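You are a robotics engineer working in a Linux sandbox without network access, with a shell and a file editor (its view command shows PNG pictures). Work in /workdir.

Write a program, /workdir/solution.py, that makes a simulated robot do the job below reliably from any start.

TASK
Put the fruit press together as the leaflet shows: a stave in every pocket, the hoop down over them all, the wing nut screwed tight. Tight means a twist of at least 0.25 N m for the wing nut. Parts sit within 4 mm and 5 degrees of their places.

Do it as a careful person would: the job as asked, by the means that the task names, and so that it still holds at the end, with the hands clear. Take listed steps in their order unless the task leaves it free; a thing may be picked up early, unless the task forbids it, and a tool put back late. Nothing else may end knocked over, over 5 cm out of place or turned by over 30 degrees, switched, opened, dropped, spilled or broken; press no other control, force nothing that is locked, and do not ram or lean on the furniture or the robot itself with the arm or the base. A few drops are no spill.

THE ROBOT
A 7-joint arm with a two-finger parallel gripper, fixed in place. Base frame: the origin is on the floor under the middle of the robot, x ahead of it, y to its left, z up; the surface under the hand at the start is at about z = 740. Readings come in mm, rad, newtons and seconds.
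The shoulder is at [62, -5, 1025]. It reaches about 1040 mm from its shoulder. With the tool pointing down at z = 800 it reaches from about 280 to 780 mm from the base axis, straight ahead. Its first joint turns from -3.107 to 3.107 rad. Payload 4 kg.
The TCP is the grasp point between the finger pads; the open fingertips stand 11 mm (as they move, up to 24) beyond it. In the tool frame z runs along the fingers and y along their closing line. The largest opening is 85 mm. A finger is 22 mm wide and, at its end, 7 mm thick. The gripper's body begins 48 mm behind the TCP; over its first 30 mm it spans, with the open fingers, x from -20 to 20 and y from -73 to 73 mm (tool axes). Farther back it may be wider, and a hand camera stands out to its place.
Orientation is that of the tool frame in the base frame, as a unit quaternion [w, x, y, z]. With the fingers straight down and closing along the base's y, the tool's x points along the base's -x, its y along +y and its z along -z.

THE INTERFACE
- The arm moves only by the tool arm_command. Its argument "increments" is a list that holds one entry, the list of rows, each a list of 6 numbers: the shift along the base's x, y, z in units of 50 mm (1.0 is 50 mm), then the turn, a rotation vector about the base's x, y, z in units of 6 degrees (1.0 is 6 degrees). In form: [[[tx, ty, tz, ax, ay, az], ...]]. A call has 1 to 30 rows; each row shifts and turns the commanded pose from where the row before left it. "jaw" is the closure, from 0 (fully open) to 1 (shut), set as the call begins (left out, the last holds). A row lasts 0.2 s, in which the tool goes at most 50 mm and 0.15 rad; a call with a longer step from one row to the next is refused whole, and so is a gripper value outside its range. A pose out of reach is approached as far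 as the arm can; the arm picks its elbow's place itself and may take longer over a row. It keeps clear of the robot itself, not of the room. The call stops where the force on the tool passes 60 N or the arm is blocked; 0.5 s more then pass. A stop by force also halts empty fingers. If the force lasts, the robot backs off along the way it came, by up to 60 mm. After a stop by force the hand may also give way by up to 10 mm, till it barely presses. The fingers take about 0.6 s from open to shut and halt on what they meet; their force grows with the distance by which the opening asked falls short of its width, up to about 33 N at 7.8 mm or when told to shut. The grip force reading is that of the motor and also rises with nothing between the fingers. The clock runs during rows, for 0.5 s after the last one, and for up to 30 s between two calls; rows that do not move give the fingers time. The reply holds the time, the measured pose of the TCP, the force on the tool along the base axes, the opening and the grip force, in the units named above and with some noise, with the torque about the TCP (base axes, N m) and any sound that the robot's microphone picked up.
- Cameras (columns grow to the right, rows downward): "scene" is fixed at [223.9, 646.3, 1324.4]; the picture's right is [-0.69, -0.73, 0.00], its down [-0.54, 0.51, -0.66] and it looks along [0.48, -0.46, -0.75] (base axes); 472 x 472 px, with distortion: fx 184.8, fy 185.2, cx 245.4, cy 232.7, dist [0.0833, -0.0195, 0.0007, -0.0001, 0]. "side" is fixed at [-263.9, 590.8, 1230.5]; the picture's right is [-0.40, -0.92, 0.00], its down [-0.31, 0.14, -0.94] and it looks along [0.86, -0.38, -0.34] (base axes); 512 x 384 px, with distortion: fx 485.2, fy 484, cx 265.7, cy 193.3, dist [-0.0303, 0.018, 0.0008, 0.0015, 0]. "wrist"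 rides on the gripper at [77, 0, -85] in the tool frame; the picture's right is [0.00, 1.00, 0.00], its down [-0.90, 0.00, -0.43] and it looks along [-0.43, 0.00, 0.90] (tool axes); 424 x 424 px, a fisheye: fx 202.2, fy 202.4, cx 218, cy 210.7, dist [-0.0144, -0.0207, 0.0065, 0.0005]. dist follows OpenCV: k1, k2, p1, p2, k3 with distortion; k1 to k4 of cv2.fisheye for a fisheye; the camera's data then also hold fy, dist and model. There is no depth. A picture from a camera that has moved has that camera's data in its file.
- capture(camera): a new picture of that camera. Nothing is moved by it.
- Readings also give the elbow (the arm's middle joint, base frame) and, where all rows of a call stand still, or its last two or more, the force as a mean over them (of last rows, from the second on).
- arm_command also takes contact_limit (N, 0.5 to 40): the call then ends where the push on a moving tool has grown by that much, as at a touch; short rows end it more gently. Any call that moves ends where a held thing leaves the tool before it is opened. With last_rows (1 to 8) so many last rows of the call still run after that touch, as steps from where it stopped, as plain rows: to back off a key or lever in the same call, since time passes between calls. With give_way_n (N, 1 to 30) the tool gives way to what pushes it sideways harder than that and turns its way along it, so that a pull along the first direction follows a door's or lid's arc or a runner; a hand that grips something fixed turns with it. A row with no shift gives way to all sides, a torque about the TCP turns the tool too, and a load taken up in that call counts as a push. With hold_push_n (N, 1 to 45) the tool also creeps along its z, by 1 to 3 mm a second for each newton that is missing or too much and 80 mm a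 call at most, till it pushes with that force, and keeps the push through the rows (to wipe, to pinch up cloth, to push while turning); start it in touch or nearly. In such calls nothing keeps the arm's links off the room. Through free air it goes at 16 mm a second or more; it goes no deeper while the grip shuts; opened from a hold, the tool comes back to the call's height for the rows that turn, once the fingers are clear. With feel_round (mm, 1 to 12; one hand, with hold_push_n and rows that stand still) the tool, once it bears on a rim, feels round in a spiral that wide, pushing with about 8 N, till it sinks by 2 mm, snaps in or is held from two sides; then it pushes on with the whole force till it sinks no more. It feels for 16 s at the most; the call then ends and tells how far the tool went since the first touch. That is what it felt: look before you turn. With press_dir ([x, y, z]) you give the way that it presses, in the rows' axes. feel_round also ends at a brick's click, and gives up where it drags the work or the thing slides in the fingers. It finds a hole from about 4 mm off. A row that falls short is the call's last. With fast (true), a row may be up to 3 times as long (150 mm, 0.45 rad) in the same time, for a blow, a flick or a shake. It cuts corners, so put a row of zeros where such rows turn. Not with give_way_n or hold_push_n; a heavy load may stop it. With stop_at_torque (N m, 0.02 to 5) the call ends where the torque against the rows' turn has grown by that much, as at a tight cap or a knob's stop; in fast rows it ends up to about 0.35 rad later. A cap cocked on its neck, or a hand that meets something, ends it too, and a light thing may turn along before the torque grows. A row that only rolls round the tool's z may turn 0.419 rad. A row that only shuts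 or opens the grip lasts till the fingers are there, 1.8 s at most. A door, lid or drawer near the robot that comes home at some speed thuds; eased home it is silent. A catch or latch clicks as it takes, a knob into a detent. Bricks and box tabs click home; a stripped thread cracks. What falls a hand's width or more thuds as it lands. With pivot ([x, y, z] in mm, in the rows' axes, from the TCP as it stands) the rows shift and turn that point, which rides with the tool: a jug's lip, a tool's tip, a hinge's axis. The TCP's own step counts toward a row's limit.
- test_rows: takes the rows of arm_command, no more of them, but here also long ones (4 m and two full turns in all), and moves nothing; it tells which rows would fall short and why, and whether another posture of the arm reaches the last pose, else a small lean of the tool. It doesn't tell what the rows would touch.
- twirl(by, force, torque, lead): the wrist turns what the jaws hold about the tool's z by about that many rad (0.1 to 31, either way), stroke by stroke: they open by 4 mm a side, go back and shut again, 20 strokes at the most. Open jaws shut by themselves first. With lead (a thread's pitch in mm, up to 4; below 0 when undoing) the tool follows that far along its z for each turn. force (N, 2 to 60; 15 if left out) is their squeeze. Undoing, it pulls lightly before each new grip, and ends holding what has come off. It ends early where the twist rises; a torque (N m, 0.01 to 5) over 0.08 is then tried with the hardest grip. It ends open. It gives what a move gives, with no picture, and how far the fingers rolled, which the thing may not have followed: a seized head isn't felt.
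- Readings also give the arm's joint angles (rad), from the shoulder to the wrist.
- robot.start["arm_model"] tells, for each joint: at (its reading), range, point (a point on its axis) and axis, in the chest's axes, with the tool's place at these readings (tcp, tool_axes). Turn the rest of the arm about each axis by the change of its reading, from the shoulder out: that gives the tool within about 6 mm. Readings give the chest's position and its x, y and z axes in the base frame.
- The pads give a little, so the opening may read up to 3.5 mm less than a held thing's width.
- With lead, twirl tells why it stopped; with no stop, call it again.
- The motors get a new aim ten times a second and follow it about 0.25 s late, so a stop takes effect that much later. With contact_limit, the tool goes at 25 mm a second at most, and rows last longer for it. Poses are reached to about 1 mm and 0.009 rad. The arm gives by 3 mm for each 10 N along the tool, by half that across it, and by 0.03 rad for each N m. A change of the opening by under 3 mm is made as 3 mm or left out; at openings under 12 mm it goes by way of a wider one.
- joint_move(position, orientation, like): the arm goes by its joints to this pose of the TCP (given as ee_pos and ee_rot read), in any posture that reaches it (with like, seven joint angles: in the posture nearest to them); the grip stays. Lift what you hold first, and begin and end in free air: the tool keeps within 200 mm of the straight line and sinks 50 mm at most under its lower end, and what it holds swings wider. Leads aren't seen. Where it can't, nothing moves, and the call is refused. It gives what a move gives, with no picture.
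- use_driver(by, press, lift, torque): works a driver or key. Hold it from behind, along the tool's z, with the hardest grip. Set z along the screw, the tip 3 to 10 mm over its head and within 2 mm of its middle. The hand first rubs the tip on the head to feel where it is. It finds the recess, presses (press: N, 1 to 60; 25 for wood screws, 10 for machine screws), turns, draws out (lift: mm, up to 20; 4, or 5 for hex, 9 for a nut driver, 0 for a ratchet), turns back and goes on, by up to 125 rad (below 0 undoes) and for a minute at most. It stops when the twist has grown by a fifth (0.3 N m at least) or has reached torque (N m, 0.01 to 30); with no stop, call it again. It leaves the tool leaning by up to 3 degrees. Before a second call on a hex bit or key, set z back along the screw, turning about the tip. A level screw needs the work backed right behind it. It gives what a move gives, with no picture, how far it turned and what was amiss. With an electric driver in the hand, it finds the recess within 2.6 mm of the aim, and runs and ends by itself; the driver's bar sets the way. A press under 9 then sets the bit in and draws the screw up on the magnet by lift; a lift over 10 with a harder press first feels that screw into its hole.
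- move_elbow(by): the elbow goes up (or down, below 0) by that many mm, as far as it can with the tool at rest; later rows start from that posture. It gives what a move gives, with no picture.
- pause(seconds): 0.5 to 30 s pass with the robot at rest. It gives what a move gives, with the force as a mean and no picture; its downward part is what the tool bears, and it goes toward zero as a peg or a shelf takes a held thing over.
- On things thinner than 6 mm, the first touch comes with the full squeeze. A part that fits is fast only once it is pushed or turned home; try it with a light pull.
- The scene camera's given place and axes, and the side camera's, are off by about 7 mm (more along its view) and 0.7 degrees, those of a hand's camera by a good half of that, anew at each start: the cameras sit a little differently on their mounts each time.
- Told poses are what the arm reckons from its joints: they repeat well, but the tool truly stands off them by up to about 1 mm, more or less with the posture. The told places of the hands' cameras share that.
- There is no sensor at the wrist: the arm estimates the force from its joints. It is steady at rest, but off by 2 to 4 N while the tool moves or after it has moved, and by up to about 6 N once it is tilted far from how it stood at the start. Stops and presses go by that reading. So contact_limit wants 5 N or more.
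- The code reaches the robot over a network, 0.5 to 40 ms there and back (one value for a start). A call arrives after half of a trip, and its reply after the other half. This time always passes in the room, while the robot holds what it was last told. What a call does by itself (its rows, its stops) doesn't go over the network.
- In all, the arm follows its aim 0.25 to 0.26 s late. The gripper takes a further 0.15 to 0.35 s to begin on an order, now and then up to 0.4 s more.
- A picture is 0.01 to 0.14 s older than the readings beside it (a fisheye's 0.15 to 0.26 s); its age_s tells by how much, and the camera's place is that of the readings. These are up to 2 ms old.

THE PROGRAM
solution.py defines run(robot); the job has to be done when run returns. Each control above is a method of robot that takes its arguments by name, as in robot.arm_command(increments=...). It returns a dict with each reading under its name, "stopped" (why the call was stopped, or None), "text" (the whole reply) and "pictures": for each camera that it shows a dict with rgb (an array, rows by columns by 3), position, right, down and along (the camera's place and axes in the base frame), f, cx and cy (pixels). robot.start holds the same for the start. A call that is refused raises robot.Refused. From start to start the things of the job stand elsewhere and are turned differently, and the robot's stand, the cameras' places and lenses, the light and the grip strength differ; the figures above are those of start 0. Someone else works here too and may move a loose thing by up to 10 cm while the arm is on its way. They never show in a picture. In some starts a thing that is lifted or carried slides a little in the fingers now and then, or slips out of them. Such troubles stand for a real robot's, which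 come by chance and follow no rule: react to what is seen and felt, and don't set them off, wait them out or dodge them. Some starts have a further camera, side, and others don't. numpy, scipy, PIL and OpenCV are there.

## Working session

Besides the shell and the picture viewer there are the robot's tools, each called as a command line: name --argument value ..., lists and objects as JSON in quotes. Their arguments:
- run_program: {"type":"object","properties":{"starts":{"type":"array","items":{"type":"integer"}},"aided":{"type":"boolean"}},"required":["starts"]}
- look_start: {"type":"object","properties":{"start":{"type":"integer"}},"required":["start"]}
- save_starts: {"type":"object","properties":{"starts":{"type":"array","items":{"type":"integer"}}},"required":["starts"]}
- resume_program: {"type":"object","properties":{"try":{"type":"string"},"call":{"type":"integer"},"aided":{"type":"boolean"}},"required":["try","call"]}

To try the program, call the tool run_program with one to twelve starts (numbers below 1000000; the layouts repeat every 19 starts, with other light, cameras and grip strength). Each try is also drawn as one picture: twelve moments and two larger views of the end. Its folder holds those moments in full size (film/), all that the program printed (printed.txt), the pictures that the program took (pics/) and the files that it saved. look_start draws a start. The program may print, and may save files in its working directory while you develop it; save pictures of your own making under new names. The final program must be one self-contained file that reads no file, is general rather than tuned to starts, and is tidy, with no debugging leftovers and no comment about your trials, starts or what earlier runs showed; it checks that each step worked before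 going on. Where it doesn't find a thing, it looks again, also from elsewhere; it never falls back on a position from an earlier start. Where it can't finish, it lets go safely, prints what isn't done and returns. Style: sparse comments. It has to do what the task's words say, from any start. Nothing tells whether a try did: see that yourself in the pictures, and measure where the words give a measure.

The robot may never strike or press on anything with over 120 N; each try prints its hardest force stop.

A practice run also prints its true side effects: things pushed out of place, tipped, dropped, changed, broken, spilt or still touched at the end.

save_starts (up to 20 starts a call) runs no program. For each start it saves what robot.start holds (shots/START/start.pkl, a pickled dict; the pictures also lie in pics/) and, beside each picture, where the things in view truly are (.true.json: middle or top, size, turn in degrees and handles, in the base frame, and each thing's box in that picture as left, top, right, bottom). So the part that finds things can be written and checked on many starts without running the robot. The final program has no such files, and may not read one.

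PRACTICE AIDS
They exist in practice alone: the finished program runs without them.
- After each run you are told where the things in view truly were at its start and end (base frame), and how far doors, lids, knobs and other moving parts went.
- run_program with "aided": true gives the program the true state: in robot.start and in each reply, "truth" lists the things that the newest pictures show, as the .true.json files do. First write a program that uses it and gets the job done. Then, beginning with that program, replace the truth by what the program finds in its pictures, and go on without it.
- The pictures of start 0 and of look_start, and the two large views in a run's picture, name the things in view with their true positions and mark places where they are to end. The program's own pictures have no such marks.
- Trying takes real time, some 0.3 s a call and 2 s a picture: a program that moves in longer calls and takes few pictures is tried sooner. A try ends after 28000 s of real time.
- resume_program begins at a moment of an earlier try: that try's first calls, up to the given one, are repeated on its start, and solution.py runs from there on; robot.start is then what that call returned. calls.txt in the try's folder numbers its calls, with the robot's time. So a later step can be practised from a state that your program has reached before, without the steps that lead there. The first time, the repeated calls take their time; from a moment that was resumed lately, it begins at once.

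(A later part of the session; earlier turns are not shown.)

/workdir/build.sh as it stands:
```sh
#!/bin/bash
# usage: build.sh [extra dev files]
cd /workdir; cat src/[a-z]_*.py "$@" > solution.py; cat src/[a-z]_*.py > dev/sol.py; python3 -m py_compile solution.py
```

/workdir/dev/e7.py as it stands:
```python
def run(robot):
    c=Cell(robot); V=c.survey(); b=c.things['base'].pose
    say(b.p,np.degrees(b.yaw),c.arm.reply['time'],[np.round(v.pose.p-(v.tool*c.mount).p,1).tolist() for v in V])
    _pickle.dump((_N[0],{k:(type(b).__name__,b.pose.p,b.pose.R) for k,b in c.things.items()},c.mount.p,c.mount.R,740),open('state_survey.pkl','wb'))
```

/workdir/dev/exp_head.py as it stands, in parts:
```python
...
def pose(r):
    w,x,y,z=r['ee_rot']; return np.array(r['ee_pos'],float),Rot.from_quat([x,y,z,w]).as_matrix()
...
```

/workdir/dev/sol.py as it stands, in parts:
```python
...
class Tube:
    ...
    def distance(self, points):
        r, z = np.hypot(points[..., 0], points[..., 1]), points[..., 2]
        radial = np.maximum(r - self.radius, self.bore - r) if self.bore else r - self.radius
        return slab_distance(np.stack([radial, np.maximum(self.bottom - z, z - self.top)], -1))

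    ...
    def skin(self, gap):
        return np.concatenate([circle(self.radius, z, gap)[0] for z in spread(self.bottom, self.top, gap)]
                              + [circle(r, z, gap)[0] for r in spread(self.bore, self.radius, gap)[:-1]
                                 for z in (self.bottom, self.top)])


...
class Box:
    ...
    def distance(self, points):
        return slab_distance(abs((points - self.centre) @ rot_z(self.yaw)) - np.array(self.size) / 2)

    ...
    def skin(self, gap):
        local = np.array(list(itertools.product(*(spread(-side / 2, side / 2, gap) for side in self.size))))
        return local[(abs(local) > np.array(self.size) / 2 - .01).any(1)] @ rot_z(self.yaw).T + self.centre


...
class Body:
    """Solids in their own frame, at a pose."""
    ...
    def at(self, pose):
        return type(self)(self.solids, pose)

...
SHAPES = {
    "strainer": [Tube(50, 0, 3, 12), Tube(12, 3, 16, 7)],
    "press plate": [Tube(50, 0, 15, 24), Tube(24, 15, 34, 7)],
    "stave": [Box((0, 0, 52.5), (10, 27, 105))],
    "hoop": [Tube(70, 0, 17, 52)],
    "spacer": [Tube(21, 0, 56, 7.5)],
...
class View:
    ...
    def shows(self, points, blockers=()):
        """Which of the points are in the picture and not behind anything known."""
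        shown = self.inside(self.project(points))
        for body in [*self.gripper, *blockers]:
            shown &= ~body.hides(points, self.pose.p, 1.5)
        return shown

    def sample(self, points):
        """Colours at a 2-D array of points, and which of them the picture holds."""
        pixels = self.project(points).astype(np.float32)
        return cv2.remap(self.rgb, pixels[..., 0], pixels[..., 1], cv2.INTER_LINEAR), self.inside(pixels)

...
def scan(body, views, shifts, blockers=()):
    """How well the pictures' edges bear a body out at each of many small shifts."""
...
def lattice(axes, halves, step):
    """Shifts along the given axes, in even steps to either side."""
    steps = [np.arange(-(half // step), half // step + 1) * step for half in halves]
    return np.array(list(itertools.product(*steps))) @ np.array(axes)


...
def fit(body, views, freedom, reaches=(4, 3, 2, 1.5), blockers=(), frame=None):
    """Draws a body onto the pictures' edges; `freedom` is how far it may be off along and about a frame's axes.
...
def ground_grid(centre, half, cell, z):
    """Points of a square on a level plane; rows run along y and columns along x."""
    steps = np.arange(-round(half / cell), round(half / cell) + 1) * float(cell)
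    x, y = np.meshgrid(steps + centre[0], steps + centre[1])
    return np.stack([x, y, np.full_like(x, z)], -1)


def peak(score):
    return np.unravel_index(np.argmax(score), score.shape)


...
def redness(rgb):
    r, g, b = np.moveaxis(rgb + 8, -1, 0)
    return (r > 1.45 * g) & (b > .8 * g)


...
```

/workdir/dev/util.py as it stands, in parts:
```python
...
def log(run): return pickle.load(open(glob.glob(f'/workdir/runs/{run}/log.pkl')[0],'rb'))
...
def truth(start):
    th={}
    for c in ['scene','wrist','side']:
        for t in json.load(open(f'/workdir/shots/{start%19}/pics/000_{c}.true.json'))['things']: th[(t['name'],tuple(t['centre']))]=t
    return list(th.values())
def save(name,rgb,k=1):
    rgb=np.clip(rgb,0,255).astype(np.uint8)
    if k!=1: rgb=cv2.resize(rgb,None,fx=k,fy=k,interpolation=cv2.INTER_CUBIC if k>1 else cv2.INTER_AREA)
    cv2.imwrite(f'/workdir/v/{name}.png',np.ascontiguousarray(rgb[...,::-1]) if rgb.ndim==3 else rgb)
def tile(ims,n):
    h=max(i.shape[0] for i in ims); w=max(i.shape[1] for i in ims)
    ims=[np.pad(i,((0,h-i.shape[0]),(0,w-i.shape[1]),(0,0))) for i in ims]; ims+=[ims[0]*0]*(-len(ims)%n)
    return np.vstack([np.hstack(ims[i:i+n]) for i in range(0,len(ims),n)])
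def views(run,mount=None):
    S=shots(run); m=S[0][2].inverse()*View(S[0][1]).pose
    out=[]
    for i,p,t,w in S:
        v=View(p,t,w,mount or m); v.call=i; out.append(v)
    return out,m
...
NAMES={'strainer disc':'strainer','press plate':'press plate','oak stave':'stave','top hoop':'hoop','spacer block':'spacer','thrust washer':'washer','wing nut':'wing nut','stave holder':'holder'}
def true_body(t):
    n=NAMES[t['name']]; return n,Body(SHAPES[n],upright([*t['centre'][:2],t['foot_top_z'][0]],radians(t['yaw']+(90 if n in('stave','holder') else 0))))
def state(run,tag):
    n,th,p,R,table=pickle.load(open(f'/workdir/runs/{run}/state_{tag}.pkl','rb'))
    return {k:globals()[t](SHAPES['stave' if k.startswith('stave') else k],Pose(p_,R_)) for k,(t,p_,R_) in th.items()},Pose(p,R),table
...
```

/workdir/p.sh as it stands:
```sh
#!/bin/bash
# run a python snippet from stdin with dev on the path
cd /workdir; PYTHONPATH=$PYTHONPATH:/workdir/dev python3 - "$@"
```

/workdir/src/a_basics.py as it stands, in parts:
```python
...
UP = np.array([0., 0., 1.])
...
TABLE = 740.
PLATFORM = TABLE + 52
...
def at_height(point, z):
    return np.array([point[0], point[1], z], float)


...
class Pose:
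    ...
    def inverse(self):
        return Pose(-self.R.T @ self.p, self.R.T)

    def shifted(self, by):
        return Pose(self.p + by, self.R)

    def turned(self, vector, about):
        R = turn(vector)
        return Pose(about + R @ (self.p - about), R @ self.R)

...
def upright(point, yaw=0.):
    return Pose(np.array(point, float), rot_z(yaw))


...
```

run_program --starts '[0,1,2,3,4,5,6,7,8,9]'

```text
start 0: the program ran to its end; ended at 66 s after 26 calls; force stops 0; side effects: none; picture: runs/013_start0/film.png
truly, at the start (base frame, mm): oak stave middle [274.0, 397.0, 800.0], turned -37.0 degrees; oak stave middle [309.0, 370.0, 800.0], turned -37.0 degrees; oak stave middle [344.0, 344.0, 800.0], turned -37.0 degrees; oak stave middle [379.0, 318.0, 800.0], turned -37.0 degrees; oak stave middle [415.0, 291.0, 800.0], turned -37.0 degrees; oak stave middle [309.0, 445.0, 800.0], turned -37.0 degrees; oak stave middle [345.0, 418.0, 800.0], turned -37.0 degrees; oak stave middle [380.0, 392.0, 800.0], turned -37.0 degrees; oak stave middle [415.0, 366.0, 800.0], turned -37.0 degrees; oak stave middle [450.0, 339.0, 800.0], turned -37.0 degrees; strainer disc middle [464.0, 144.0, 748.0], turned 41.0 degrees; press plate middle [756.0, 0.0, 757.0], turned -144.0 degrees; spacer block middle [887.0, 217.0, 768.0], turned -61.0 degrees; thrust washer middle [575.0, 11.0, 745.0], turned 153.0 degrees; top hoop middle [979.0, 59.0, 748.0], turned -15.0 degrees; wing nut middle [675.0, 127.0, 753.0], turned -147.0 degrees
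truly, at the end (base frame, mm): oak stave middle [274.0, 397.0, 800.0], turned -37.0 degrees; oak stave middle [309.0, 370.0, 800.0], turned -37.0 degrees; oak stave middle [344.0, 344.0, 800.0], turned -37.0 degrees; oak stave middle [379.0, 318.0, 800.0], turned -37.0 degrees; oak stave middle [415.0, 291.0, 800.0], turned -37.0 degrees; oak stave middle [309.0, 445.0, 800.0], turned -37.0 degrees; oak stave middle [345.0, 418.0, 800.0], turned -37.0 degrees; oak stave middle [380.0, 392.0, 800.0], turned -37.0 degrees; oak stave middle [415.0, 366.0, 800.0], turned -37.0 degrees; oak stave middle [450.0, 339.0, 800.0], turned -37.0 degrees; strainer disc middle [464.0, 144.0, 748.0], turned 41.0 degrees; press plate middle [756.0, 0.0, 757.0], turned -144.0 degrees; spacer block middle [887.0, 217.0, 768.0], turned -61.0 degrees; thrust washer middle [575.0, 11.0, 745.0], turned 153.0 degrees; top hoop middle [979.0, 59.0, 748.0], turned -15.0 degrees; wing nut middle [675.0, 127.0, 753.0], turned -147.0 degrees
calls 26 real 48 s cpu 3 s

start 1: the program ran to its end; ended at 62 s after 26 calls; force stops 0; side effects: none; picture: runs/013_start1/film.png
truly, at the start (base frame, mm): oak stave middle [460.0, 499.0, 800.0], turned -72.0 degrees; oak stave middle [474.0, 457.0, 800.0], turned -72.0 degrees; oak stave middle [487.0, 415.0, 800.0], turned -72.0 degrees; oak stave middle [501.0, 373.0, 800.0], turned -72.0 degrees; oak stave middle [514.0, 331.0, 800.0], turned -72.0 degrees; oak stave middle [517.0, 517.0, 800.0], turned -72.0 degrees; oak stave middle [531.0, 475.0, 800.0], turned -72.0 degrees; oak stave middle [544.0, 433.0, 800.0], turned -72.0 degrees; oak stave middle [558.0, 392.0, 800.0], turned -72.0 degrees; oak stave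 middle [571.0, 350.0, 800.0], turned -72.0 degrees; strainer disc middle [581.0, -10.0, 748.0], turned 130.0 degrees; press plate middle [809.0, -50.0, 757.0], turned -42.0 degrees; spacer block middle [530.0, 97.0, 768.0], turned -172.0 degrees; thrust washer middle [766.0, 138.0, 745.0], turned 79.0 degrees; top hoop middle [1009.0, 99.0, 748.0], turned 120.0 degrees; wing nut middle [429.0, 279.0, 753.0], turned 134.0 degrees
truly, at the end (base frame, mm): oak stave middle [460.0, 499.0, 800.0], turned -72.0 degrees; oak stave middle [474.0, 457.0, 800.0], turned -72.0 degrees; oak stave middle [487.0, 415.0, 800.0], turned -72.0 degrees; oak stave middle [501.0, 373.0, 800.0], turned -72.0 degrees; oak stave middle [514.0, 331.0, 800.0], turned -72.0 degrees; oak stave middle [517.0, 517.0, 800.0], turned -72.0 degrees; oak stave middle [531.0, 475.0, 800.0], turned -72.0 degrees; oak stave middle [544.0, 433.0, 800.0], turned -72.0 degrees; oak stave middle [558.0, 392.0, 800.0], turned -72.0 degrees; oak stave middle [571.0, 350.0, 800.0], turned -72.0 degrees; strainer disc middle [581.0, -10.0, 748.0], turned 130.0 degrees; press plate middle [809.0, -50.0, 757.0], turned -42.0 degrees; spacer block middle [530.0, 97.0, 768.0], turned -172.0 degrees; thrust washer middle [766.0, 138.0, 745.0], turned 79.0 degrees; top hoop middle [1009.0, 99.0, 748.0], turned 120.0 degrees; wing nut middle [429.0, 279.0, 753.0], turned 134.0 degrees
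calls 26 real 44 s cpu 3 s

start 2: the program ran to its end; ended at 64 s after 26 calls; force stops 0; side effects: none; picture: runs/013_start2/film.png
truly, at the start (base frame, mm): oak stave middle [181.0, 512.0, 800.0], turned -65.0 degrees; oak stave middle [200.0, 472.0, 800.0], turned -65.0 degrees; oak stave middle [218.0, 433.0, 800.0], turned -65.0 degrees; oak stave middle [237.0, 393.0, 800.0], turned -65.0 degrees; oak stave middle [256.0, 353.0, 800.0], turned -65.0 degrees; oak stave middle [235.0, 538.0, 800.0], turned -65.0 degrees; oak stave middle [254.0, 498.0, 800.0], turned -65.0 degrees; oak stave middle [273.0, 458.0, 800.0], turned -65.0 degrees; oak stave middle [291.0, 418.0, 800.0], turned -65.0 degrees; oak stave middle [310.0, 379.0, 800.0], turned -65.0 degrees; strainer disc middle [522.0, 156.0, 748.0], turned -155.0 degrees; press plate middle [654.0, -94.0, 757.0], turned 18.0 degrees; spacer block middle [363.0, 280.0, 768.0], turned 106.0 degrees; thrust washer middle [646.0, 319.0, 745.0], turned -29.0 degrees; top hoop middle [822.0, 40.0, 748.0], turned 119.0 degrees; wing nut middle [345.0, 598.0, 753.0], turned 66.0 degrees
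truly, at the end (base frame, mm): oak stave middle [181.0, 512.0, 800.0], turned -65.0 degrees; oak stave middle [200.0, 472.0, 800.0], turned -65.0 degrees; oak stave middle [218.0, 433.0, 800.0], turned -65.0 degrees; oak stave middle [237.0, 393.0, 800.0], turned -65.0 degrees; oak stave middle [256.0, 353.0, 800.0], turned -65.0 degrees; oak stave middle [235.0, 538.0, 800.0], turned -65.0 degrees; oak stave middle [254.0, 498.0, 800.0], turned -65.0 degrees; oak stave middle [273.0, 458.0, 800.0], turned -65.0 degrees; oak stave middle [291.0, 418.0, 800.0], turned -65.0 degrees; oak stave middle [310.0, 379.0, 800.0], turned -65.0 degrees; strainer disc middle [522.0, 156.0, 748.0], turned -155.0 degrees; press plate middle [654.0, -94.0, 757.0], turned 18.0 degrees; spacer block middle [363.0, 280.0, 768.0], turned 106.0 degrees; thrust washer middle [646.0, 319.0, 745.0], turned -29.0 degrees; top hoop middle [822.0, 40.0, 748.0], turned 119.0 degrees; wing nut middle [345.0, 598.0, 753.0], turned 66.0 degrees
calls 26 real 47 s cpu 3 s

start 3: the program ran to its end; ended at 67 s after 26 calls; force stops 0; side effects: none; picture: runs/013_start3/film.png
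truly, at the start (base frame, mm): oak stave middle [401.0, 468.0, 800.0], turned -56.0 degrees; oak stave middle [426.0, 431.0, 800.0], turned -56.0 degrees; oak stave middle [450.0, 395.0, 800.0], turned -56.0 degrees; oak stave middle [475.0, 359.0, 800.0], turned -56.0 degrees; oak stave middle [500.0, 322.0, 800.0], turned -56.0 degrees; oak stave middle [450.0, 502.0, 800.0], turned -56.0 degrees; oak stave middle [475.0, 465.0, 800.0], turned -56.0 degrees; oak stave middle [500.0, 429.0, 800.0], turned -56.0 degrees; oak stave middle [525.0, 393.0, 800.0], turned -56.0 degrees; oak stave middle [550.0, 356.0, 800.0], turned -56.0 degrees; strainer disc middle [727.0, 56.0, 748.0], turned -51.0 degrees; press plate middle [831.0, -49.0, 757.0], turned -17.0 degrees; spacer block middle [642.0, -51.0, 768.0], turned -173.0 degrees; thrust washer middle [577.0, 119.0, 745.0], turned 110.0 degrees; top hoop middle [973.0, 81.0, 748.0], turned -175.0 degrees; wing nut middle [417.0, 250.0, 753.0], turned 152.0 degrees
truly, at the end (base frame, mm): oak stave middle [401.0, 468.0, 800.0], turned -56.0 degrees; oak stave middle [426.0, 431.0, 800.0], turned -56.0 degrees; oak stave middle [450.0, 395.0, 800.0], turned -56.0 degrees; oak stave middle [475.0, 359.0, 800.0], turned -56.0 degrees; oak stave middle [500.0, 322.0, 800.0], turned -56.0 degrees; oak stave middle [450.0, 502.0, 800.0], turned -56.0 degrees; oak stave middle [475.0, 465.0, 800.0], turned -56.0 degrees; oak stave middle [500.0, 429.0, 800.0], turned -56.0 degrees; oak stave middle [525.0, 393.0, 800.0], turned -56.0 degrees; oak stave middle [550.0, 356.0, 800.0], turned -56.0 degrees; strainer disc middle [727.0, 56.0, 748.0], turned -51.0 degrees; press plate middle [831.0, -49.0, 757.0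], turned -17.0 degrees; spacer block middle [642.0, -51.0, 768.0], turned -173.0 degrees; thrust washer middle [577.0, 119.0, 745.0], turned 110.0 degrees; top hoop middle [973.0, 81.0, 748.0], turned -175.0 degrees; wing nut middle [417.0, 250.0, 753.0], turned 152.0 degrees
calls 26 real 48 s cpu 3 s

start 4: the program ran to its end; ended at 68 s after 26 calls; force stops 0; side effects: none; picture: runs/013_start4/film.png
truly, at the start (base frame, mm): oak stave middle [284.0, 467.0, 800.0], turned -8.0 degrees; oak stave middle [327.0, 460.0, 800.0], turned -8.0 degrees; oak stave middle [371.0, 454.0, 800.0], turned -8.0 degrees; oak stave middle [414.0, 448.0, 800.0], turned -8.0 degrees; oak stave middle [458.0, 441.0, 800.0], turned -8.0 degrees; oak stave middle [293.0, 526.0, 800.0], turned -8.0 degrees; oak stave middle [336.0, 520.0, 800.0], turned -8.0 degrees; oak stave middle [380.0, 513.0, 800.0], turned -8.0 degrees; oak stave middle [423.0, 507.0, 800.0], turned -8.0 degrees; oak stave middle [467.0, 500.0, 800.0], turned -8.0 degrees; strainer disc middle [548.0, 84.0, 748.0], turned -122.0 degrees; press plate middle [714.0, -101.0, 757.0], turned 137.0 degrees; spacer block middle [413.0, 198.0, 768.0], turned 147.0 degrees; thrust washer middle [443.0, 142.0, 745.0], turned -35.0 degrees; top hoop middle [770.0, 103.0, 748.0], turned -24.0 degrees; wing nut middle [305.0, 285.0, 753.0], turned 170.0 degrees
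truly, at the end (base frame, mm): oak stave middle [284.0, 467.0, 800.0], turned -8.0 degrees; oak stave middle [327.0, 460.0, 800.0], turned -8.0 degrees; oak stave middle [371.0, 454.0, 800.0], turned -8.0 degrees; oak stave middle [414.0, 448.0, 800.0], turned -8.0 degrees; oak stave middle [458.0, 441.0, 800.0], turned -8.0 degrees; oak stave middle [293.0, 526.0, 800.0], turned -8.0 degrees; oak stave middle [336.0, 520.0, 800.0], turned -8.0 degrees; oak stave middle [380.0, 513.0, 800.0], turned -8.0 degrees; oak stave middle [423.0, 507.0, 800.0], turned -8.0 degrees; oak stave middle [467.0, 500.0, 800.0], turned -8.0 degrees; strainer disc middle [548.0, 84.0, 748.0], turned -122.0 degrees; press plate middle [714.0, -101.0, 757.0], turned 137.0 degrees; spacer block middle [413.0, 198.0, 768.0], turned 147.0 degrees; thrust washer middle [443.0, 142.0, 745.0], turned -35.0 degrees; top hoop middle [770.0, 103.0, 748.0], turned -24.0 degrees; wing nut middle [305.0, 285.0, 753.0], turned 170.0 degrees
calls 26 real 48 s cpu 3 s

start 5: the program ran to its end; ended at 62 s after 26 calls; force stops 0; side effects: none; picture: runs/013_start5/film.png
truly, at the start (base frame, mm): oak stave middle [305.0, 604.0, 800.0], turned -79.0 degrees; oak stave middle [313.0, 561.0, 800.0], turned -79.0 degrees; oak stave middle [322.0, 517.0, 800.0], turned -79.0 degrees; oak stave middle [330.0, 474.0, 800.0], turned -79.0 degrees; oak stave middle [339.0, 431.0, 800.0], turned -79.0 degrees; oak stave middle [364.0, 615.0, 800.0], turned -79.0 degrees; oak stave middle [372.0, 572.0, 800.0], turned -79.0 degrees; oak stave middle [381.0, 529.0, 800.0], turned -79.0 degrees; oak stave middle [389.0, 486.0, 800.0], turned -79.0 degrees; oak stave middle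 [397.0, 442.0, 800.0], turned -79.0 degrees; strainer disc middle [427.0, 155.0, 748.0], turned 145.0 degrees; press plate middle [675.0, -26.0, 757.0], turned 106.0 degrees; spacer block middle [647.0, 187.0, 768.0], turned -97.0 degrees; thrust washer middle [350.0, 214.0, 745.0], turned 73.0 degrees; top hoop middle [826.0, 124.0, 748.0], turned 71.0 degrees; wing nut middle [280.0, 291.0, 753.0], turned 148.0 degrees
truly, at the end (base frame, mm): oak stave middle [305.0, 604.0, 800.0], turned -79.0 degrees; oak stave middle [313.0, 561.0, 800.0], turned -79.0 degrees; oak stave middle [322.0, 517.0, 800.0], turned -79.0 degrees; oak stave middle [330.0, 474.0, 800.0], turned -79.0 degrees; oak stave middle [339.0, 431.0, 800.0], turned -79.0 degrees; oak stave middle [364.0, 615.0, 800.0], turned -79.0 degrees; oak stave middle [372.0, 572.0, 800.0], turned -79.0 degrees; oak stave middle [381.0, 529.0, 800.0], turned -79.0 degrees; oak stave middle [389.0, 486.0, 800.0], turned -79.0 degrees; oak stave middle [397.0, 442.0, 800.0], turned -79.0 degrees; strainer disc middle [427.0, 155.0, 748.0], turned 145.0 degrees; press plate middle [675.0, -26.0, 757.0], turned 106.0 degrees; spacer block middle [647.0, 187.0, 768.0], turned -97.0 degrees; thrust washer middle [350.0, 214.0, 745.0], turned 73.0 degrees; top hoop middle [826.0, 124.0, 748.0], turned 71.0 degrees; wing nut middle [280.0, 291.0, 753.0], turned 148.0 degrees
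calls 26 real 46 s cpu 3 s

start 6: the program ran to its end; ended at 57 s after 25 calls; force stops 0; side effects: none; picture: runs/013_start6/film.png
truly, at the start (base frame, mm): oak stave middle [328.0, 487.0, 800.0], turned -24.0 degrees; oak stave middle [368.0, 468.0, 800.0], turned -24.0 degrees; oak stave middle [408.0, 450.0, 800.0], turned -24.0 degrees; oak stave middle [448.0, 432.0, 800.0], turned -24.0 degrees; oak stave middle [488.0, 414.0, 800.0], turned -24.0 degrees; oak stave middle [353.0, 541.0, 800.0], turned -24.0 degrees; oak stave middle [393.0, 523.0, 800.0], turned -24.0 degrees; oak stave middle [433.0, 505.0, 800.0], turned -24.0 degrees; oak stave middle [473.0, 487.0, 800.0], turned -24.0 degrees; oak stave middle [513.0, 468.0, 800.0], turned -24.0 degrees; strainer disc middle [655.0, 92.0, 748.0], turned 134.0 degrees; press plate middle [771.0, -30.0, 757.0], turned 23.0 degrees; spacer block middle [713.0, 197.0, 768.0], turned -11.0 degrees; thrust washer middle [497.0, 291.0, 745.0], turned -154.0 degrees; top hoop middle [883.0, 116.0, 748.0], turned 3.0 degrees; wing nut middle [320.0, 355.0, 753.0], turned 169.0 degrees
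truly, at the end (base frame, mm): oak stave middle [328.0, 487.0, 800.0], turned -24.0 degrees; oak stave middle [368.0, 468.0, 800.0], turned -24.0 degrees; oak stave middle [408.0, 450.0, 800.0], turned -24.0 degrees; oak stave middle [448.0, 432.0, 800.0], turned -24.0 degrees; oak stave middle [488.0, 414.0, 800.0], turned -24.0 degrees; oak stave middle [353.0, 541.0, 800.0], turned -24.0 degrees; oak stave middle [393.0, 523.0, 800.0], turned -24.0 degrees; oak stave middle [433.0, 505.0, 800.0], turned -24.0 degrees; oak stave middle [473.0, 487.0, 800.0], turned -24.0 degrees; oak stave middle [513.0, 468.0, 800.0], turned -24.0 degrees; strainer disc middle [655.0, 92.0, 748.0], turned 134.0 degrees; press plate middle [771.0, -30.0, 757.0], turned 23.0 degrees; spacer block middle [713.0, 197.0, 768.0], turned -11.0 degrees; thrust washer middle [497.0, 291.0, 745.0], turned -154.0 degrees; top hoop middle [883.0, 116.0, 748.0], turned 3.0 degrees; wing nut middle [320.0, 355.0, 753.0], turned 169.0 degrees
calls 25 real 41 s cpu 3 s

start 7: the program ran to its end; ended at 67 s after 26 calls; force stops 0; side effects: none; picture: runs/013_start7/film.png
truly, at the start (base frame, mm): oak stave middle [225.0, 487.0, 800.0], turned -23.0 degrees; oak stave middle [266.0, 471.0, 800.0], turned -23.0 degrees; oak stave middle [306.0, 454.0, 800.0], turned -23.0 degrees; oak stave middle [347.0, 437.0, 800.0], turned -23.0 degrees; oak stave middle [388.0, 420.0, 800.0], turned -23.0 degrees; oak stave middle [248.0, 543.0, 800.0], turned -23.0 degrees; oak stave middle [289.0, 526.0, 800.0], turned -23.0 degrees; oak stave middle [330.0, 509.0, 800.0], turned -23.0 degrees; oak stave middle [370.0, 492.0, 800.0], turned -23.0 degrees; oak stave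 middle [411.0, 475.0, 800.0], turned -23.0 degrees; strainer disc middle [380.0, 239.0, 748.0], turned 154.0 degrees; press plate middle [565.0, 122.0, 757.0], turned 141.0 degrees; spacer block middle [624.0, 265.0, 768.0], turned -134.0 degrees; thrust washer middle [459.0, 161.0, 745.0], turned -107.0 degrees; top hoop middle [780.0, 33.0, 748.0], turned 81.0 degrees; wing nut middle [221.0, 372.0, 753.0], turned 100.0 degrees
truly, at the end (base frame, mm): oak stave middle [225.0, 487.0, 800.0], turned -23.0 degrees; oak stave middle [266.0, 471.0, 800.0], turned -23.0 degrees; oak stave middle [306.0, 454.0, 800.0], turned -23.0 degrees; oak stave middle [347.0, 437.0, 800.0], turned -23.0 degrees; oak stave middle [388.0, 420.0, 800.0], turned -23.0 degrees; oak stave middle [248.0, 543.0, 800.0], turned -23.0 degrees; oak stave middle [289.0, 526.0, 800.0], turned -23.0 degrees; oak stave middle [330.0, 509.0, 800.0], turned -23.0 degrees; oak stave middle [370.0, 492.0, 800.0], turned -23.0 degrees; oak stave middle [411.0, 475.0, 800.0], turned -23.0 degrees; strainer disc middle [380.0, 239.0, 748.0], turned 154.0 degrees; press plate middle [565.0, 122.0, 757.0], turned 141.0 degrees; spacer block middle [624.0, 265.0, 768.0], turned -134.0 degrees; thrust washer middle [459.0, 161.0, 745.0], turned -107.0 degrees; top hoop middle [780.0, 33.0, 748.0], turned 81.0 degrees; wing nut middle [221.0, 372.0, 753.0], turned 100.0 degrees
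calls 26 real 49 s cpu 3 s

start 8: the program ran to its end; ended at 62 s after 26 calls; force stops 0; side effects: none; picture: runs/013_start8/film.png
truly, at the start (base frame, mm): oak stave middle [497.0, 266.0, 800.0], turned -106.0 degrees; oak stave middle [485.0, 224.0, 800.0], turned -106.0 degrees; oak stave middle [473.0, 181.0, 800.0], turned -106.0 degrees; oak stave middle [462.0, 139.0, 800.0], turned -106.0 degrees; oak stave middle [450.0, 96.0, 800.0], turned -106.0 degrees; oak stave middle [555.0, 250.0, 800.0], turned -106.0 degrees; oak stave middle [543.0, 207.0, 800.0], turned -106.0 degrees; oak stave middle [531.0, 165.0, 800.0], turned -106.0 degrees; oak stave middle [519.0, 123.0, 800.0], turned -106.0 degrees; oak stave middle [507.0, 80.0, 800.0], turned -106.0 degrees; strainer disc middle [507.0, -118.0, 748.0], turned 80.0 degrees; press plate middle [454.0, -281.0, 757.0], turned 136.0 degrees; spacer block middle [704.0, -91.0, 768.0], turned -170.0 degrees; thrust washer middle [453.0, 7.0, 745.0], turned -123.0 degrees; top hoop middle [751.0, -259.0, 748.0], turned 148.0 degrees; wing nut middle [566.0, 461.0, 753.0], turned -108.0 degrees
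truly, at the end (base frame, mm): oak stave middle [497.0, 266.0, 800.0], turned -106.0 degrees; oak stave middle [485.0, 224.0, 800.0], turned -106.0 degrees; oak stave middle [473.0, 181.0, 800.0], turned -106.0 degrees; oak stave middle [462.0, 139.0, 800.0], turned -106.0 degrees; oak stave middle [450.0, 96.0, 800.0], turned -106.0 degrees; oak stave middle [555.0, 250.0, 800.0], turned -106.0 degrees; oak stave middle [543.0, 207.0, 800.0], turned -106.0 degrees; oak stave middle [531.0, 165.0, 800.0], turned -106.0 degrees; oak stave middle [519.0, 123.0, 800.0], turned -106.0 degrees; oak stave middle [507.0, 80.0, 800.0], turned -106.0 degrees; strainer disc middle [507.0, -118.0, 748.0], turned 80.0 degrees; press plate middle [454.0, -281.0, 757.0], turned 136.0 degrees; spacer block middle [704.0, -91.0, 768.0], turned -170.0 degrees; thrust washer middle [453.0, 7.0, 745.0], turned -123.0 degrees; top hoop middle [751.0, -259.0, 748.0], turned 148.0 degrees; wing nut middle [566.0, 461.0, 753.0], turned -108.0 degrees
calls 26 real 45 s cpu 3 s

start 9: the program ran to its end; ended at 66 s after 26 calls; force stops 0; side effects: none; picture: runs/013_start9/film.png
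truly, at the start (base frame, mm): oak stave middle [678.0, 224.0, 800.0], turned -104.0 degrees; oak stave middle [667.0, 181.0, 800.0], turned -104.0 degrees; oak stave middle [656.0, 138.0, 800.0], turned -104.0 degrees; oak stave middle [645.0, 96.0, 800.0], turned -104.0 degrees; oak stave middle [634.0, 53.0, 800.0], turned -104.0 degrees; oak stave middle [736.0, 209.0, 800.0], turned -104.0 degrees; oak stave middle [725.0, 166.0, 800.0], turned -104.0 degrees; oak stave middle [714.0, 124.0, 800.0], turned -104.0 degrees; oak stave middle [703.0, 81.0, 800.0], turned -104.0 degrees; oak stave middle [693.0, 38.0, 800.0], turned -104.0 degrees; strainer disc middle [522.0, -325.0, 748.0], turned -10.0 degrees; press plate middle [631.0, -559.0, 757.0], turned -146.0 degrees; spacer block middle [574.0, -95.0, 768.0], turned 40.0 degrees; thrust washer middle [656.0, -294.0, 745.0], turned -177.0 degrees; top hoop middle [809.0, -463.0, 748.0], turned 95.0 degrees; wing nut middle [478.0, -164.0, 753.0], turned -101.0 degrees
truly, at the end (base frame, mm): oak stave middle [678.0, 224.0, 800.0], turned -104.0 degrees; oak stave middle [667.0, 181.0, 800.0], turned -104.0 degrees; oak stave middle [656.0, 138.0, 800.0], turned -104.0 degrees; oak stave middle [645.0, 96.0, 800.0], turned -104.0 degrees; oak stave middle [634.0, 53.0, 800.0], turned -104.0 degrees; oak stave middle [736.0, 209.0, 800.0], turned -104.0 degrees; oak stave middle [725.0, 166.0, 800.0], turned -104.0 degrees; oak stave middle [714.0, 124.0, 800.0], turned -104.0 degrees; oak stave middle [703.0, 81.0, 800.0], turned -104.0 degrees; oak stave middle [693.0, 38.0, 800.0], turned -104.0 degrees; strainer disc middle [522.0, -325.0, 748.0], turned -10.0 degrees; press plate middle [631.0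, -559.0, 757.0], turned -146.0 degrees; spacer block middle [574.0, -95.0, 768.0], turned 40.0 degrees; thrust washer middle [656.0, -294.0, 745.0], turned -177.0 degrees; top hoop middle [809.0, -463.0, 748.0], turned 95.0 degrees; wing nut middle [478.0, -164.0, 753.0], turned -101.0 degrees
calls 26 real 48 s cpu 3 s
```

```bash
cd /workdir && ./build.sh && cat >> dev/util.py <<'E'
def survey(run):
    th,m,_=state(run,'survey'); V=views(run,m)[0][1:9]
    T=[true_body(t) for t in truth(int(run.split('start')[1])) if t['name'] in NAMES]
    return th,V,T
E
./p.sh <<'E'
from util import *
ims=[]
st={}
for s in range(10):
    th,V,T=survey(f'013_start{s}'); base=th['base']
    if s in(2,9): ims+=[v.rgb for v in V]
    for v in V[:4]:
        G=base.pose(ground_grid((60,0),400,10,-52)); rgb,seen=v.sample(G); seen&=v.shows(G.reshape(-1,3),[base]).reshape(seen.shape)
        px=rgb[seen]; px=px[px[:,1]>np.percentile(px[:,1],40)]; tab=np.median(px,0)
        q=lambda c:np.log((c+8)/(tab+8))
        st.setdefault('table',[]).append(q(px)[::20])
        for n,b in T:
            P=b.skin(5); P=P[(P[:,2]>b.skin(5)[:,2].min()+2)]; P=P[v.shows(P,[base])]
            if len(P)>10: st.setdefault(n,[]).append(q(v.sample(P[None])[0][0]))
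    print(s,tab,(base.pose.inverse()*th['leaflet'].pose).p)
for n,l in st.items():
    Q=np.concatenate(l); f=lambda x:np.percentile(x,[5,25,50,75,95])
    med=np.array([np.median(x[:,0]-x[:,2]) for x in l])
    print(n,'warm',f(Q[:,0]-Q[:,2]),'rg',f(Q[:,0]-Q[:,1]),'bright',f(Q.mean(1)),med.min().round(2),med.max().round(2))
save('t',tile(ims,4),.9)
E
```

```text
0 [241.79 238.05 214.17] [-166.9  -143.14  -51.62]
1 [213.12 202.66 179.2 ] [-184.23  -95.7   -51.32]
2 [194.39 184.75 163.94] [-189.53  -96.71  -51.69]
3 [209.41 207.44 195.83] [-149.91 -120.46  -51.42]
4 [239.36 226.66 192.6 ] [-179.93  -72.45  -51.63]
5 [230.93 221.36 199.67] [-170.23  -40.05  -52.24]
6 [203.72 190.32 169.25] [-153.62  -56.43  -51.81]
7 [235.69 226.69 198.41] [-151.21    8.    -51.84]
8 [230.92 223.64 206.12] [-204.43  -95.03  -51.65]
9 [240.97 240.22 233.27] [-198.47  -33.12  -51.62]
table warm [-0.08 -0.01  0.    0.01  0.04] rg [-0.01 -0.01 -0.    0.    0.02] bright [-0.2  -0.05  0.    0.03  0.07] -0.0 0.01
stave warm [0.22 0.38 0.48 0.61 0.72] rg [0.12 0.19 0.23 0.29 0.34] bright [-1.19 -0.93 -0.73 -0.47 -0.23] 0.3 0.71
strainer warm [-0.17 -0.14 -0.11 -0.07 -0.02] rg [-0.04 -0.03 -0.02 -0.    0.01] bright [-0.67 -0.53 -0.28  0.06  0.17] -0.19 -0.03
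press plate warm [0.18 0.39 0.49 0.54 0.64] rg [0.1  0.2  0.24 0.27 0.31] bright [-0.91 -0.67 -0.56 -0.44 -0.3 ] 0.34 0.54
spacer warm [0.13 0.21 0.27 0.35 0.51] rg [0.06 0.1  0.12 0.15 0.22] bright [-0.91 -0.53 -0.27 -0.11 -0.05] 0.18 0.32
washer warm [0.14 0.25 0.37 0.54 0.68] rg [0.01 0.05 0.08 0.13 0.18] bright [-0.76 -0.49 -0.32 -0.15 -0.02] 0.22 0.57
hoop warm [-0.14 -0.05  0.    0.03  0.06] rg [-0.03 -0.01  0.01  0.02  0.04] bright [-0.72 -0.62 -0.47 -0.28  0.1 ] -0.12 0.05
wing nut warm [-0.18 -0.14 -0.07 -0.03  0.02] rg [-0.04 -0.02 -0.01 -0.    0.02] bright [-1.3  -0.99 -0.79 -0.57 -0.25] -0.12 -0.01
```

View /workdir/v/t.png

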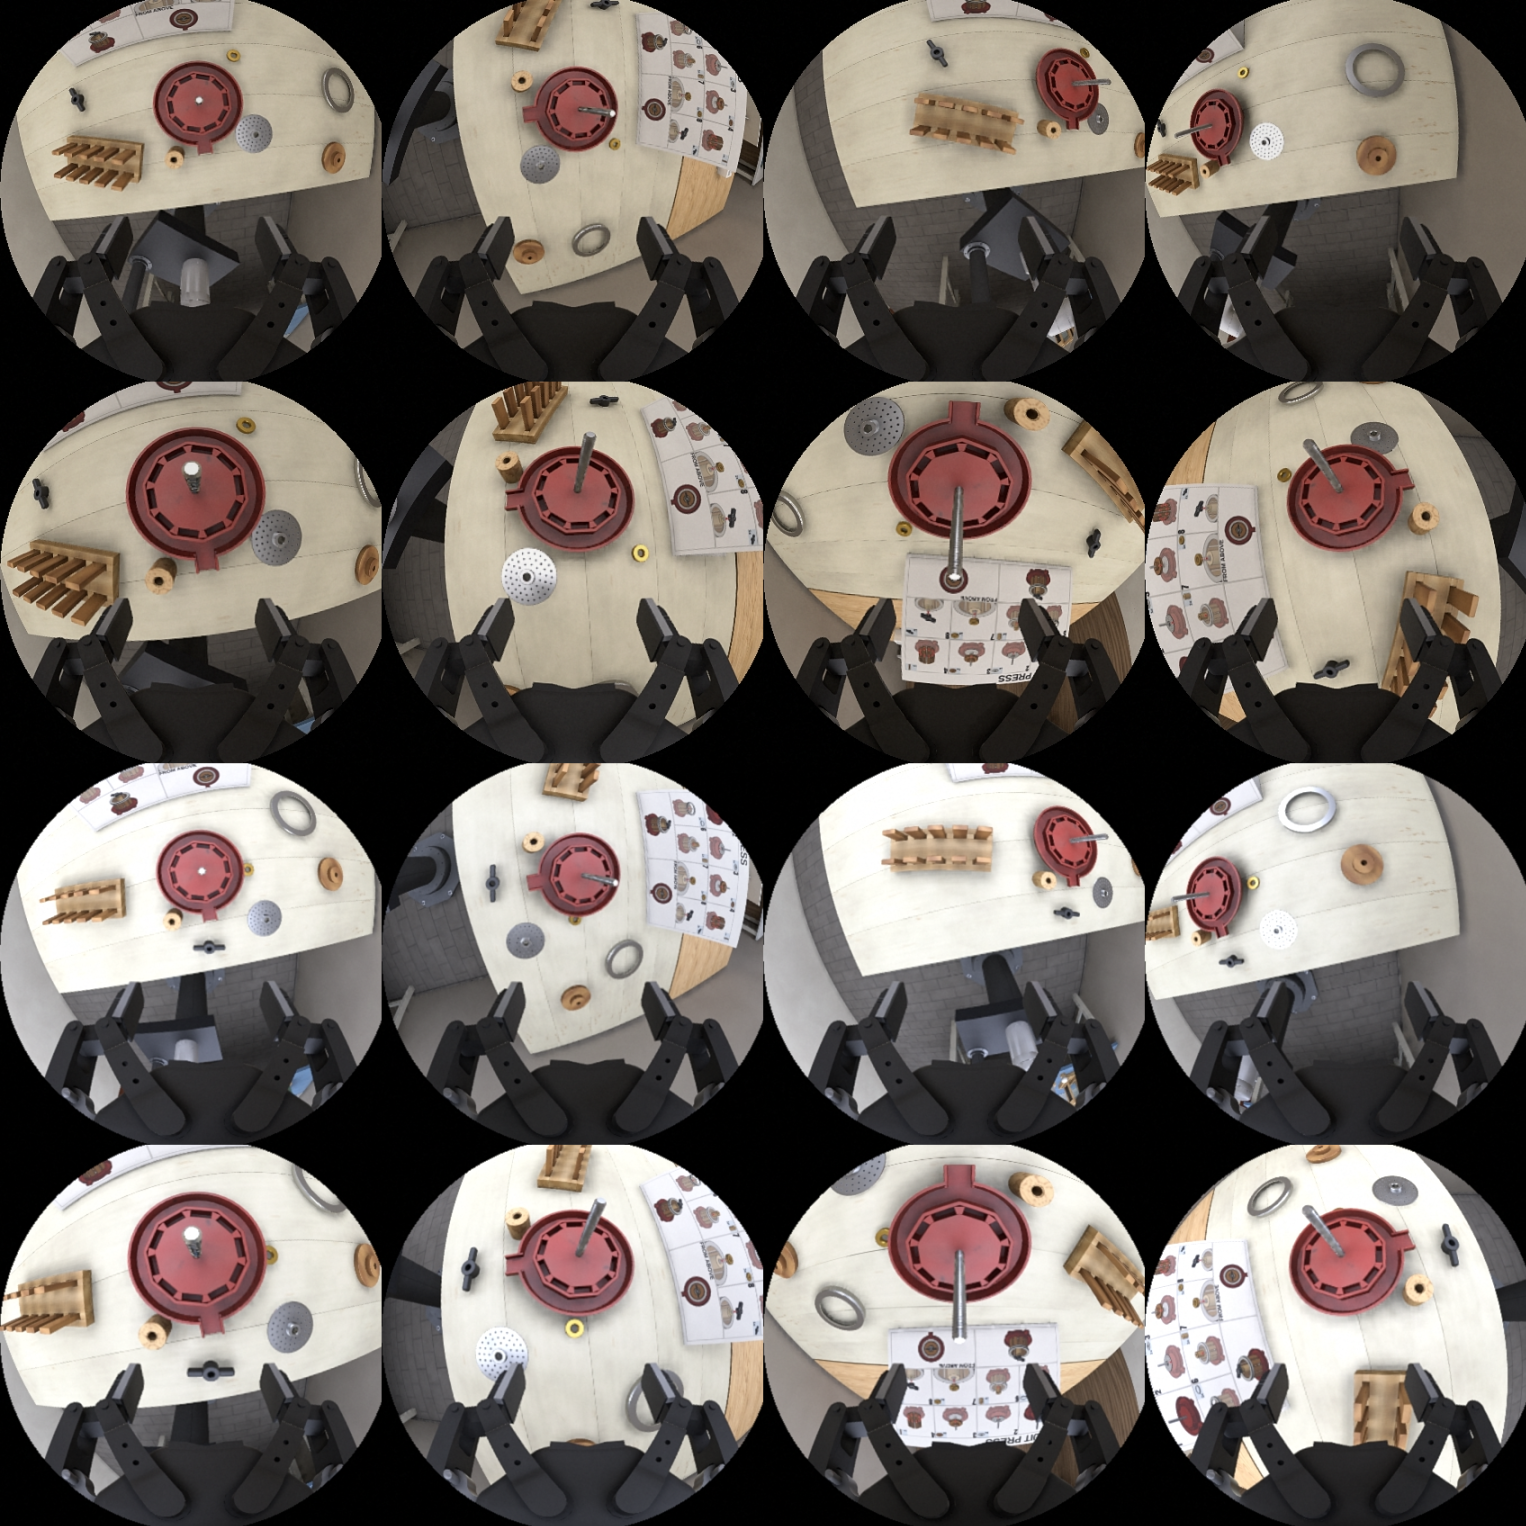

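```bash
cd /workdir && cat > src/f_parts.py <<'E'
MATERIAL = {"strainer": "metal", "press plate": "wood", "stave": "wood", "hoop": "metal", "spacer": "wood",
            "washer": "wood", "wing nut": "metal", "holder": "wood"}
SLOTS = [upright([x, y, 8]) for x in (-30, 30) for y in range(-88, 89, 44)]


def ramp(value, low, high):
    return np.clip((value - low) / (high - low), 0, 1)


def table_colour(view, base):
    rgb, seen = view.sample(base.pose(ground_grid((40, 0), 460, 8, TABLE - PLATFORM)[:, 32:86]))
    rgb = rgb[seen & ~redness(rgb)]
    return np.median(rgb[rgb[:, 1] >= np.percentile(rgb[:, 1], 55)], 0) if len(rgb) else np.full(3, 220.)


def material_map(views, points, material, known):
    """How much the pictures look like wood or brass, or like bare metal, at a 2-D array of points."""
    total, count = 0, 0
    for view in views:
        rgb, seen = view.sample(points)
        r, g, b = np.moveaxis(np.log((rgb + 8) / (table_colour(view, known[0]) + 8)), -1, 0)
        warm = ramp(r - b, .08, .2)
        like = warm if material == "wood" else (1 - warm) * np.maximum(ramp(-g, .2, .45), ramp(b - r, .04, .1))
        seen[seen] = view.shows(points[seen], known)
        total, count = total + seen * like * (r - g < .45), count + seen
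    return total / (count + .2)


def summits(score, count, apart):
    found = []
    for _ in range(count):
        row, column = peak(score)
        found.append((score[row, column], (row, column)))
        score[max(row - apart, 0):row + apart + 1, max(column - apart, 0):column + apart + 1] = -1
    return found


def snap(body, views, known, half=9., turns=(0,)):
    """Fits a body that stands on a level face, from a rough place; returns it and the share borne out."""
    middle, shifts = body.skin(30).mean(0), lattice(np.eye(3)[:2], (half, half), 1.5)
    tries = [body.at(body.pose.turned(angle * UP, middle)) for angle in turns]
    scores = np.array([scan(guess, views, shifts, known) for guess in tries])
    which, where = peak(scores)
    return fit(body.at(tries[which].pose.shifted(shifts[where])), views, (3, 3, 0, 0, 0, 6 * (len(turns) > 1)),
               (2.5, 1.5), known, upright(middle + shifts[where]))


def search(body, material, turns, views, known, centre, half):
    """Places where a body, resting as given and turned about the vertical, may stand: (worth, body), best first."""
    skin = body.skin(4)
    middle = (skin.min(0) + skin.max(0)) / 2
    local = ground_grid(middle, norm((skin - middle)[:, :2], axis=1).max() + 12, 3, 0)
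    height = max(np.arange(skin[:, 2].min() + 1.5, skin[:, 2].max(), 3),
                 key=lambda z: (body.distance(local + z * UP) < 0).sum() - abs(z - middle[2]))
    points = ground_grid(centre, half, 3, height)
    like, scores = material_map(views, points, material, known).astype(np.float32), []
    for angle in turns:
        away = body.at(body.pose.turned(angle * UP, middle)).distance(local + height * UP)
        inside, around = away < 0, (away > 4) & (away < 12)
        scores.append(cv2.filter2D(like, -1, inside / inside.sum() - .8 * around / around.sum()))
    scores, found = np.array(scores), []
    for colour, cell in summits(scores.max(0), 4, 7):
        if colour > .12:
            pose = body.pose.turned(turns[scores[:, cell[0], cell[1]].argmax()] * UP, middle)
            guess = body.at(pose.shifted(at_height(points[cell] - middle, 0)))
            guess, share = snap(guess, views, known, turns=(0,) if len(turns) == 1 else (-.1, -.05, 0, .05, .1))
            found.append((share * colour, guess, share, colour))
    return sorted(found, key=lambda entry: -entry[0])


E
./build.sh; cat > dev/t2.py <<'E'
from util import *
import time,sys
for s in map(int,sys.argv[1:]):
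    th,V,T=survey(f'013_start{s}'); base=th['base']; known=[base,th['leaflet']]; T=dict(true_things_(s)); t0=time.time()
    for n in ['holder','press plate','hoop','strainer','wing nut','spacer','washer']:
        b=Body(SHAPES[n],upright([0,0,TABLE])); turns=np.arange(0,pi,pi/24) if n in('holder','wing nut') else [0]
        F=search(b,MATERIAL[n],turns,V,known,base.pose([30,20,0]),580)
        print(s,n,[(round(float(f[2]),2),round(float(f[3]),2),round(norm(f[1].pose.p-T[n].pose.p),1)) for f in F])
        known.append(F[0][1])
        if n=='holder': known+=[Body(SHAPES['stave'],F[0][1].pose*sl) for sl in SLOTS]
    print(time.time()-t0)
E
cat >> dev/util.py <<'E'
def true_things_(s):
    T=[true_body(t) for t in truth(s) if t['name'] in NAMES]; st=[b for n,b in T if n=='stave']; out={n:b for n,b in T if n!='stave'}
    out['holder']=Body(SHAPES['holder'],upright(at_height(np.mean([b.pose.p for b in st],0),740),st[0].pose.yaw)); return out
E
python3 dev/t2.py 2 9 3
```

```text
2 holder [(0.81, 0.62, np.float64(0.1)), (0.56, 0.56, np.float64(17.2)), (0.58, 0.53, np.float64(12.6)), (0.45, 0.51, np.float64(760.3))]
2 press plate [(0.84, 0.77, np.float64(0.8)), (0.48, 0.4, np.float64(756.3)), (0.43, 0.43, np.float64(16.8)), (0.41, 0.43, np.float64(617.4))]
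2 hoop [(0.82, 0.53, np.float64(0.5)), (0.82, 0.4, np.float64(0.8)), (0.24, 0.29, np.float64(346.5)), (0.14, 0.33, np.float64(382.3))]
2 strainer [(0.81, 0.82, np.float64(1.2)), (0.47, 0.48, np.float64(13.0)), (0.37, 0.43, np.float64(606.4)), (0.12, 0.44, np.float64(476.9))]
2 wing nut [(0.79, 0.64, np.float64(1.2)), (0.46, 0.61, np.float64(486.7)), (0.43, 0.59, np.float64(473.4)), (0.42, 0.57, np.float64(747.4))]
2 spacer [(0.84, 0.69, np.float64(0.6)), (0.4, 0.5, np.float64(445.9)), (0.35, 0.48, np.float64(576.6)), (0.31, 0.49, np.float64(696.5))]
2 washer [(0.84, 0.92, np.float64(0.4)), (0.53, 0.5, np.float64(482.1)), (0.52, 0.5, np.float64(408.1)), (0.47, 0.51, np.float64(326.3))]
27.809666872024536
9 holder [(0.82, 0.66, np.float64(0.1)), (0.67, 0.58, np.float64(4.3)), (0.45, 0.6, np.float64(23.2)), (0.45, 0.52, np.float64(28.6))]
9 press plate [(0.81, 0.8, np.float64(0.5)), (0.39, 0.45, np.float64(14.3)), (0.32, 0.42, np.float64(497.5)), (0.3, 0.41, np.float64(964.4))]
9 hoop [(0.79, 0.55, np.float64(1.4)), (0.23, 0.27, np.float64(537.6)), (0.21, 0.27, np.float64(545.8)), (0.19, 0.27, np.float64(587.4))]
9 strainer [(0.77, 0.75, np.float64(1.4)), (0.3, 0.35, np.float64(585.2)), (0.24, 0.35, np.float64(316.1)), (0.22, 0.35, np.float64(296.9))]
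9 wing nut [(0.78, 0.79, np.float64(0.6)), (0.48, 0.53, np.float64(486.9)), (0.4, 0.54, np.float64(486.8)), (0.39, 0.52, np.float64(183.4))]
9 spacer [(0.81, 0.73, np.float64(0.6)), (0.35, 0.48, np.float64(600.9)), (0.35, 0.48, np.float64(446.2)), (0.3, 0.49, np.float64(561.8))]
9 washer [(0.85, 0.89, np.float64(0.6)), (0.49, 0.49, np.float64(687.9)), (0.39, 0.47, np.float64(465.1)), (0.45, 0.36, np.float64(477.5))]
27.771756649017334
3 holder [(0.75, 0.69, np.float64(0.4)), (0.53, 0.62, np.float64(13.8)), (0.5, 0.61, np.float64(20.6)), (0.46, 0.58, np.float64(701.3))]
3 press plate [(0.79, 0.81, np.float64(1.7)), (0.35, 0.43, np.float64(537.9)), (0.36, 0.41, np.float64(541.3)), (0.35, 0.41, np.float64(637.2))]
3 hoop [(0.73, 0.6, np.float64(0.7)), (0.67, 0.36, np.float64(2.3)), (0.23, 0.3, np.float64(954.2)), (0.15, 0.31, np.float64(488.4))]
3 strainer [(0.73, 0.91, np.float64(1.7)), (0.41, 0.51, np.float64(520.0)), (0.34, 0.43, np.float64(504.9)), (0.18, 0.42, np.float64(432.3))]
3 wing nut [(0.76, 0.8, np.float64(0.5)), (0.41, 0.61, np.float64(621.8)), (0.36, 0.64, np.float64(214.2)), (0.3, 0.6, np.float64(357.7))]
3 spacer [(0.85, 0.58, np.float64(1.8)), (0.44, 0.44, np.float64(793.0)), (0.36, 0.46, np.float64(640.0)), (0.29, 0.49, np.float64(187.2))]
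3 washer [(0.79, 0.95, np.float64(1.0)), (0.47, 0.53, np.float64(574.4)), (0.45, 0.44, np.float64(580.9)), (0.15, 0.45, np.float64(726.9))]
26.54118013381958
```

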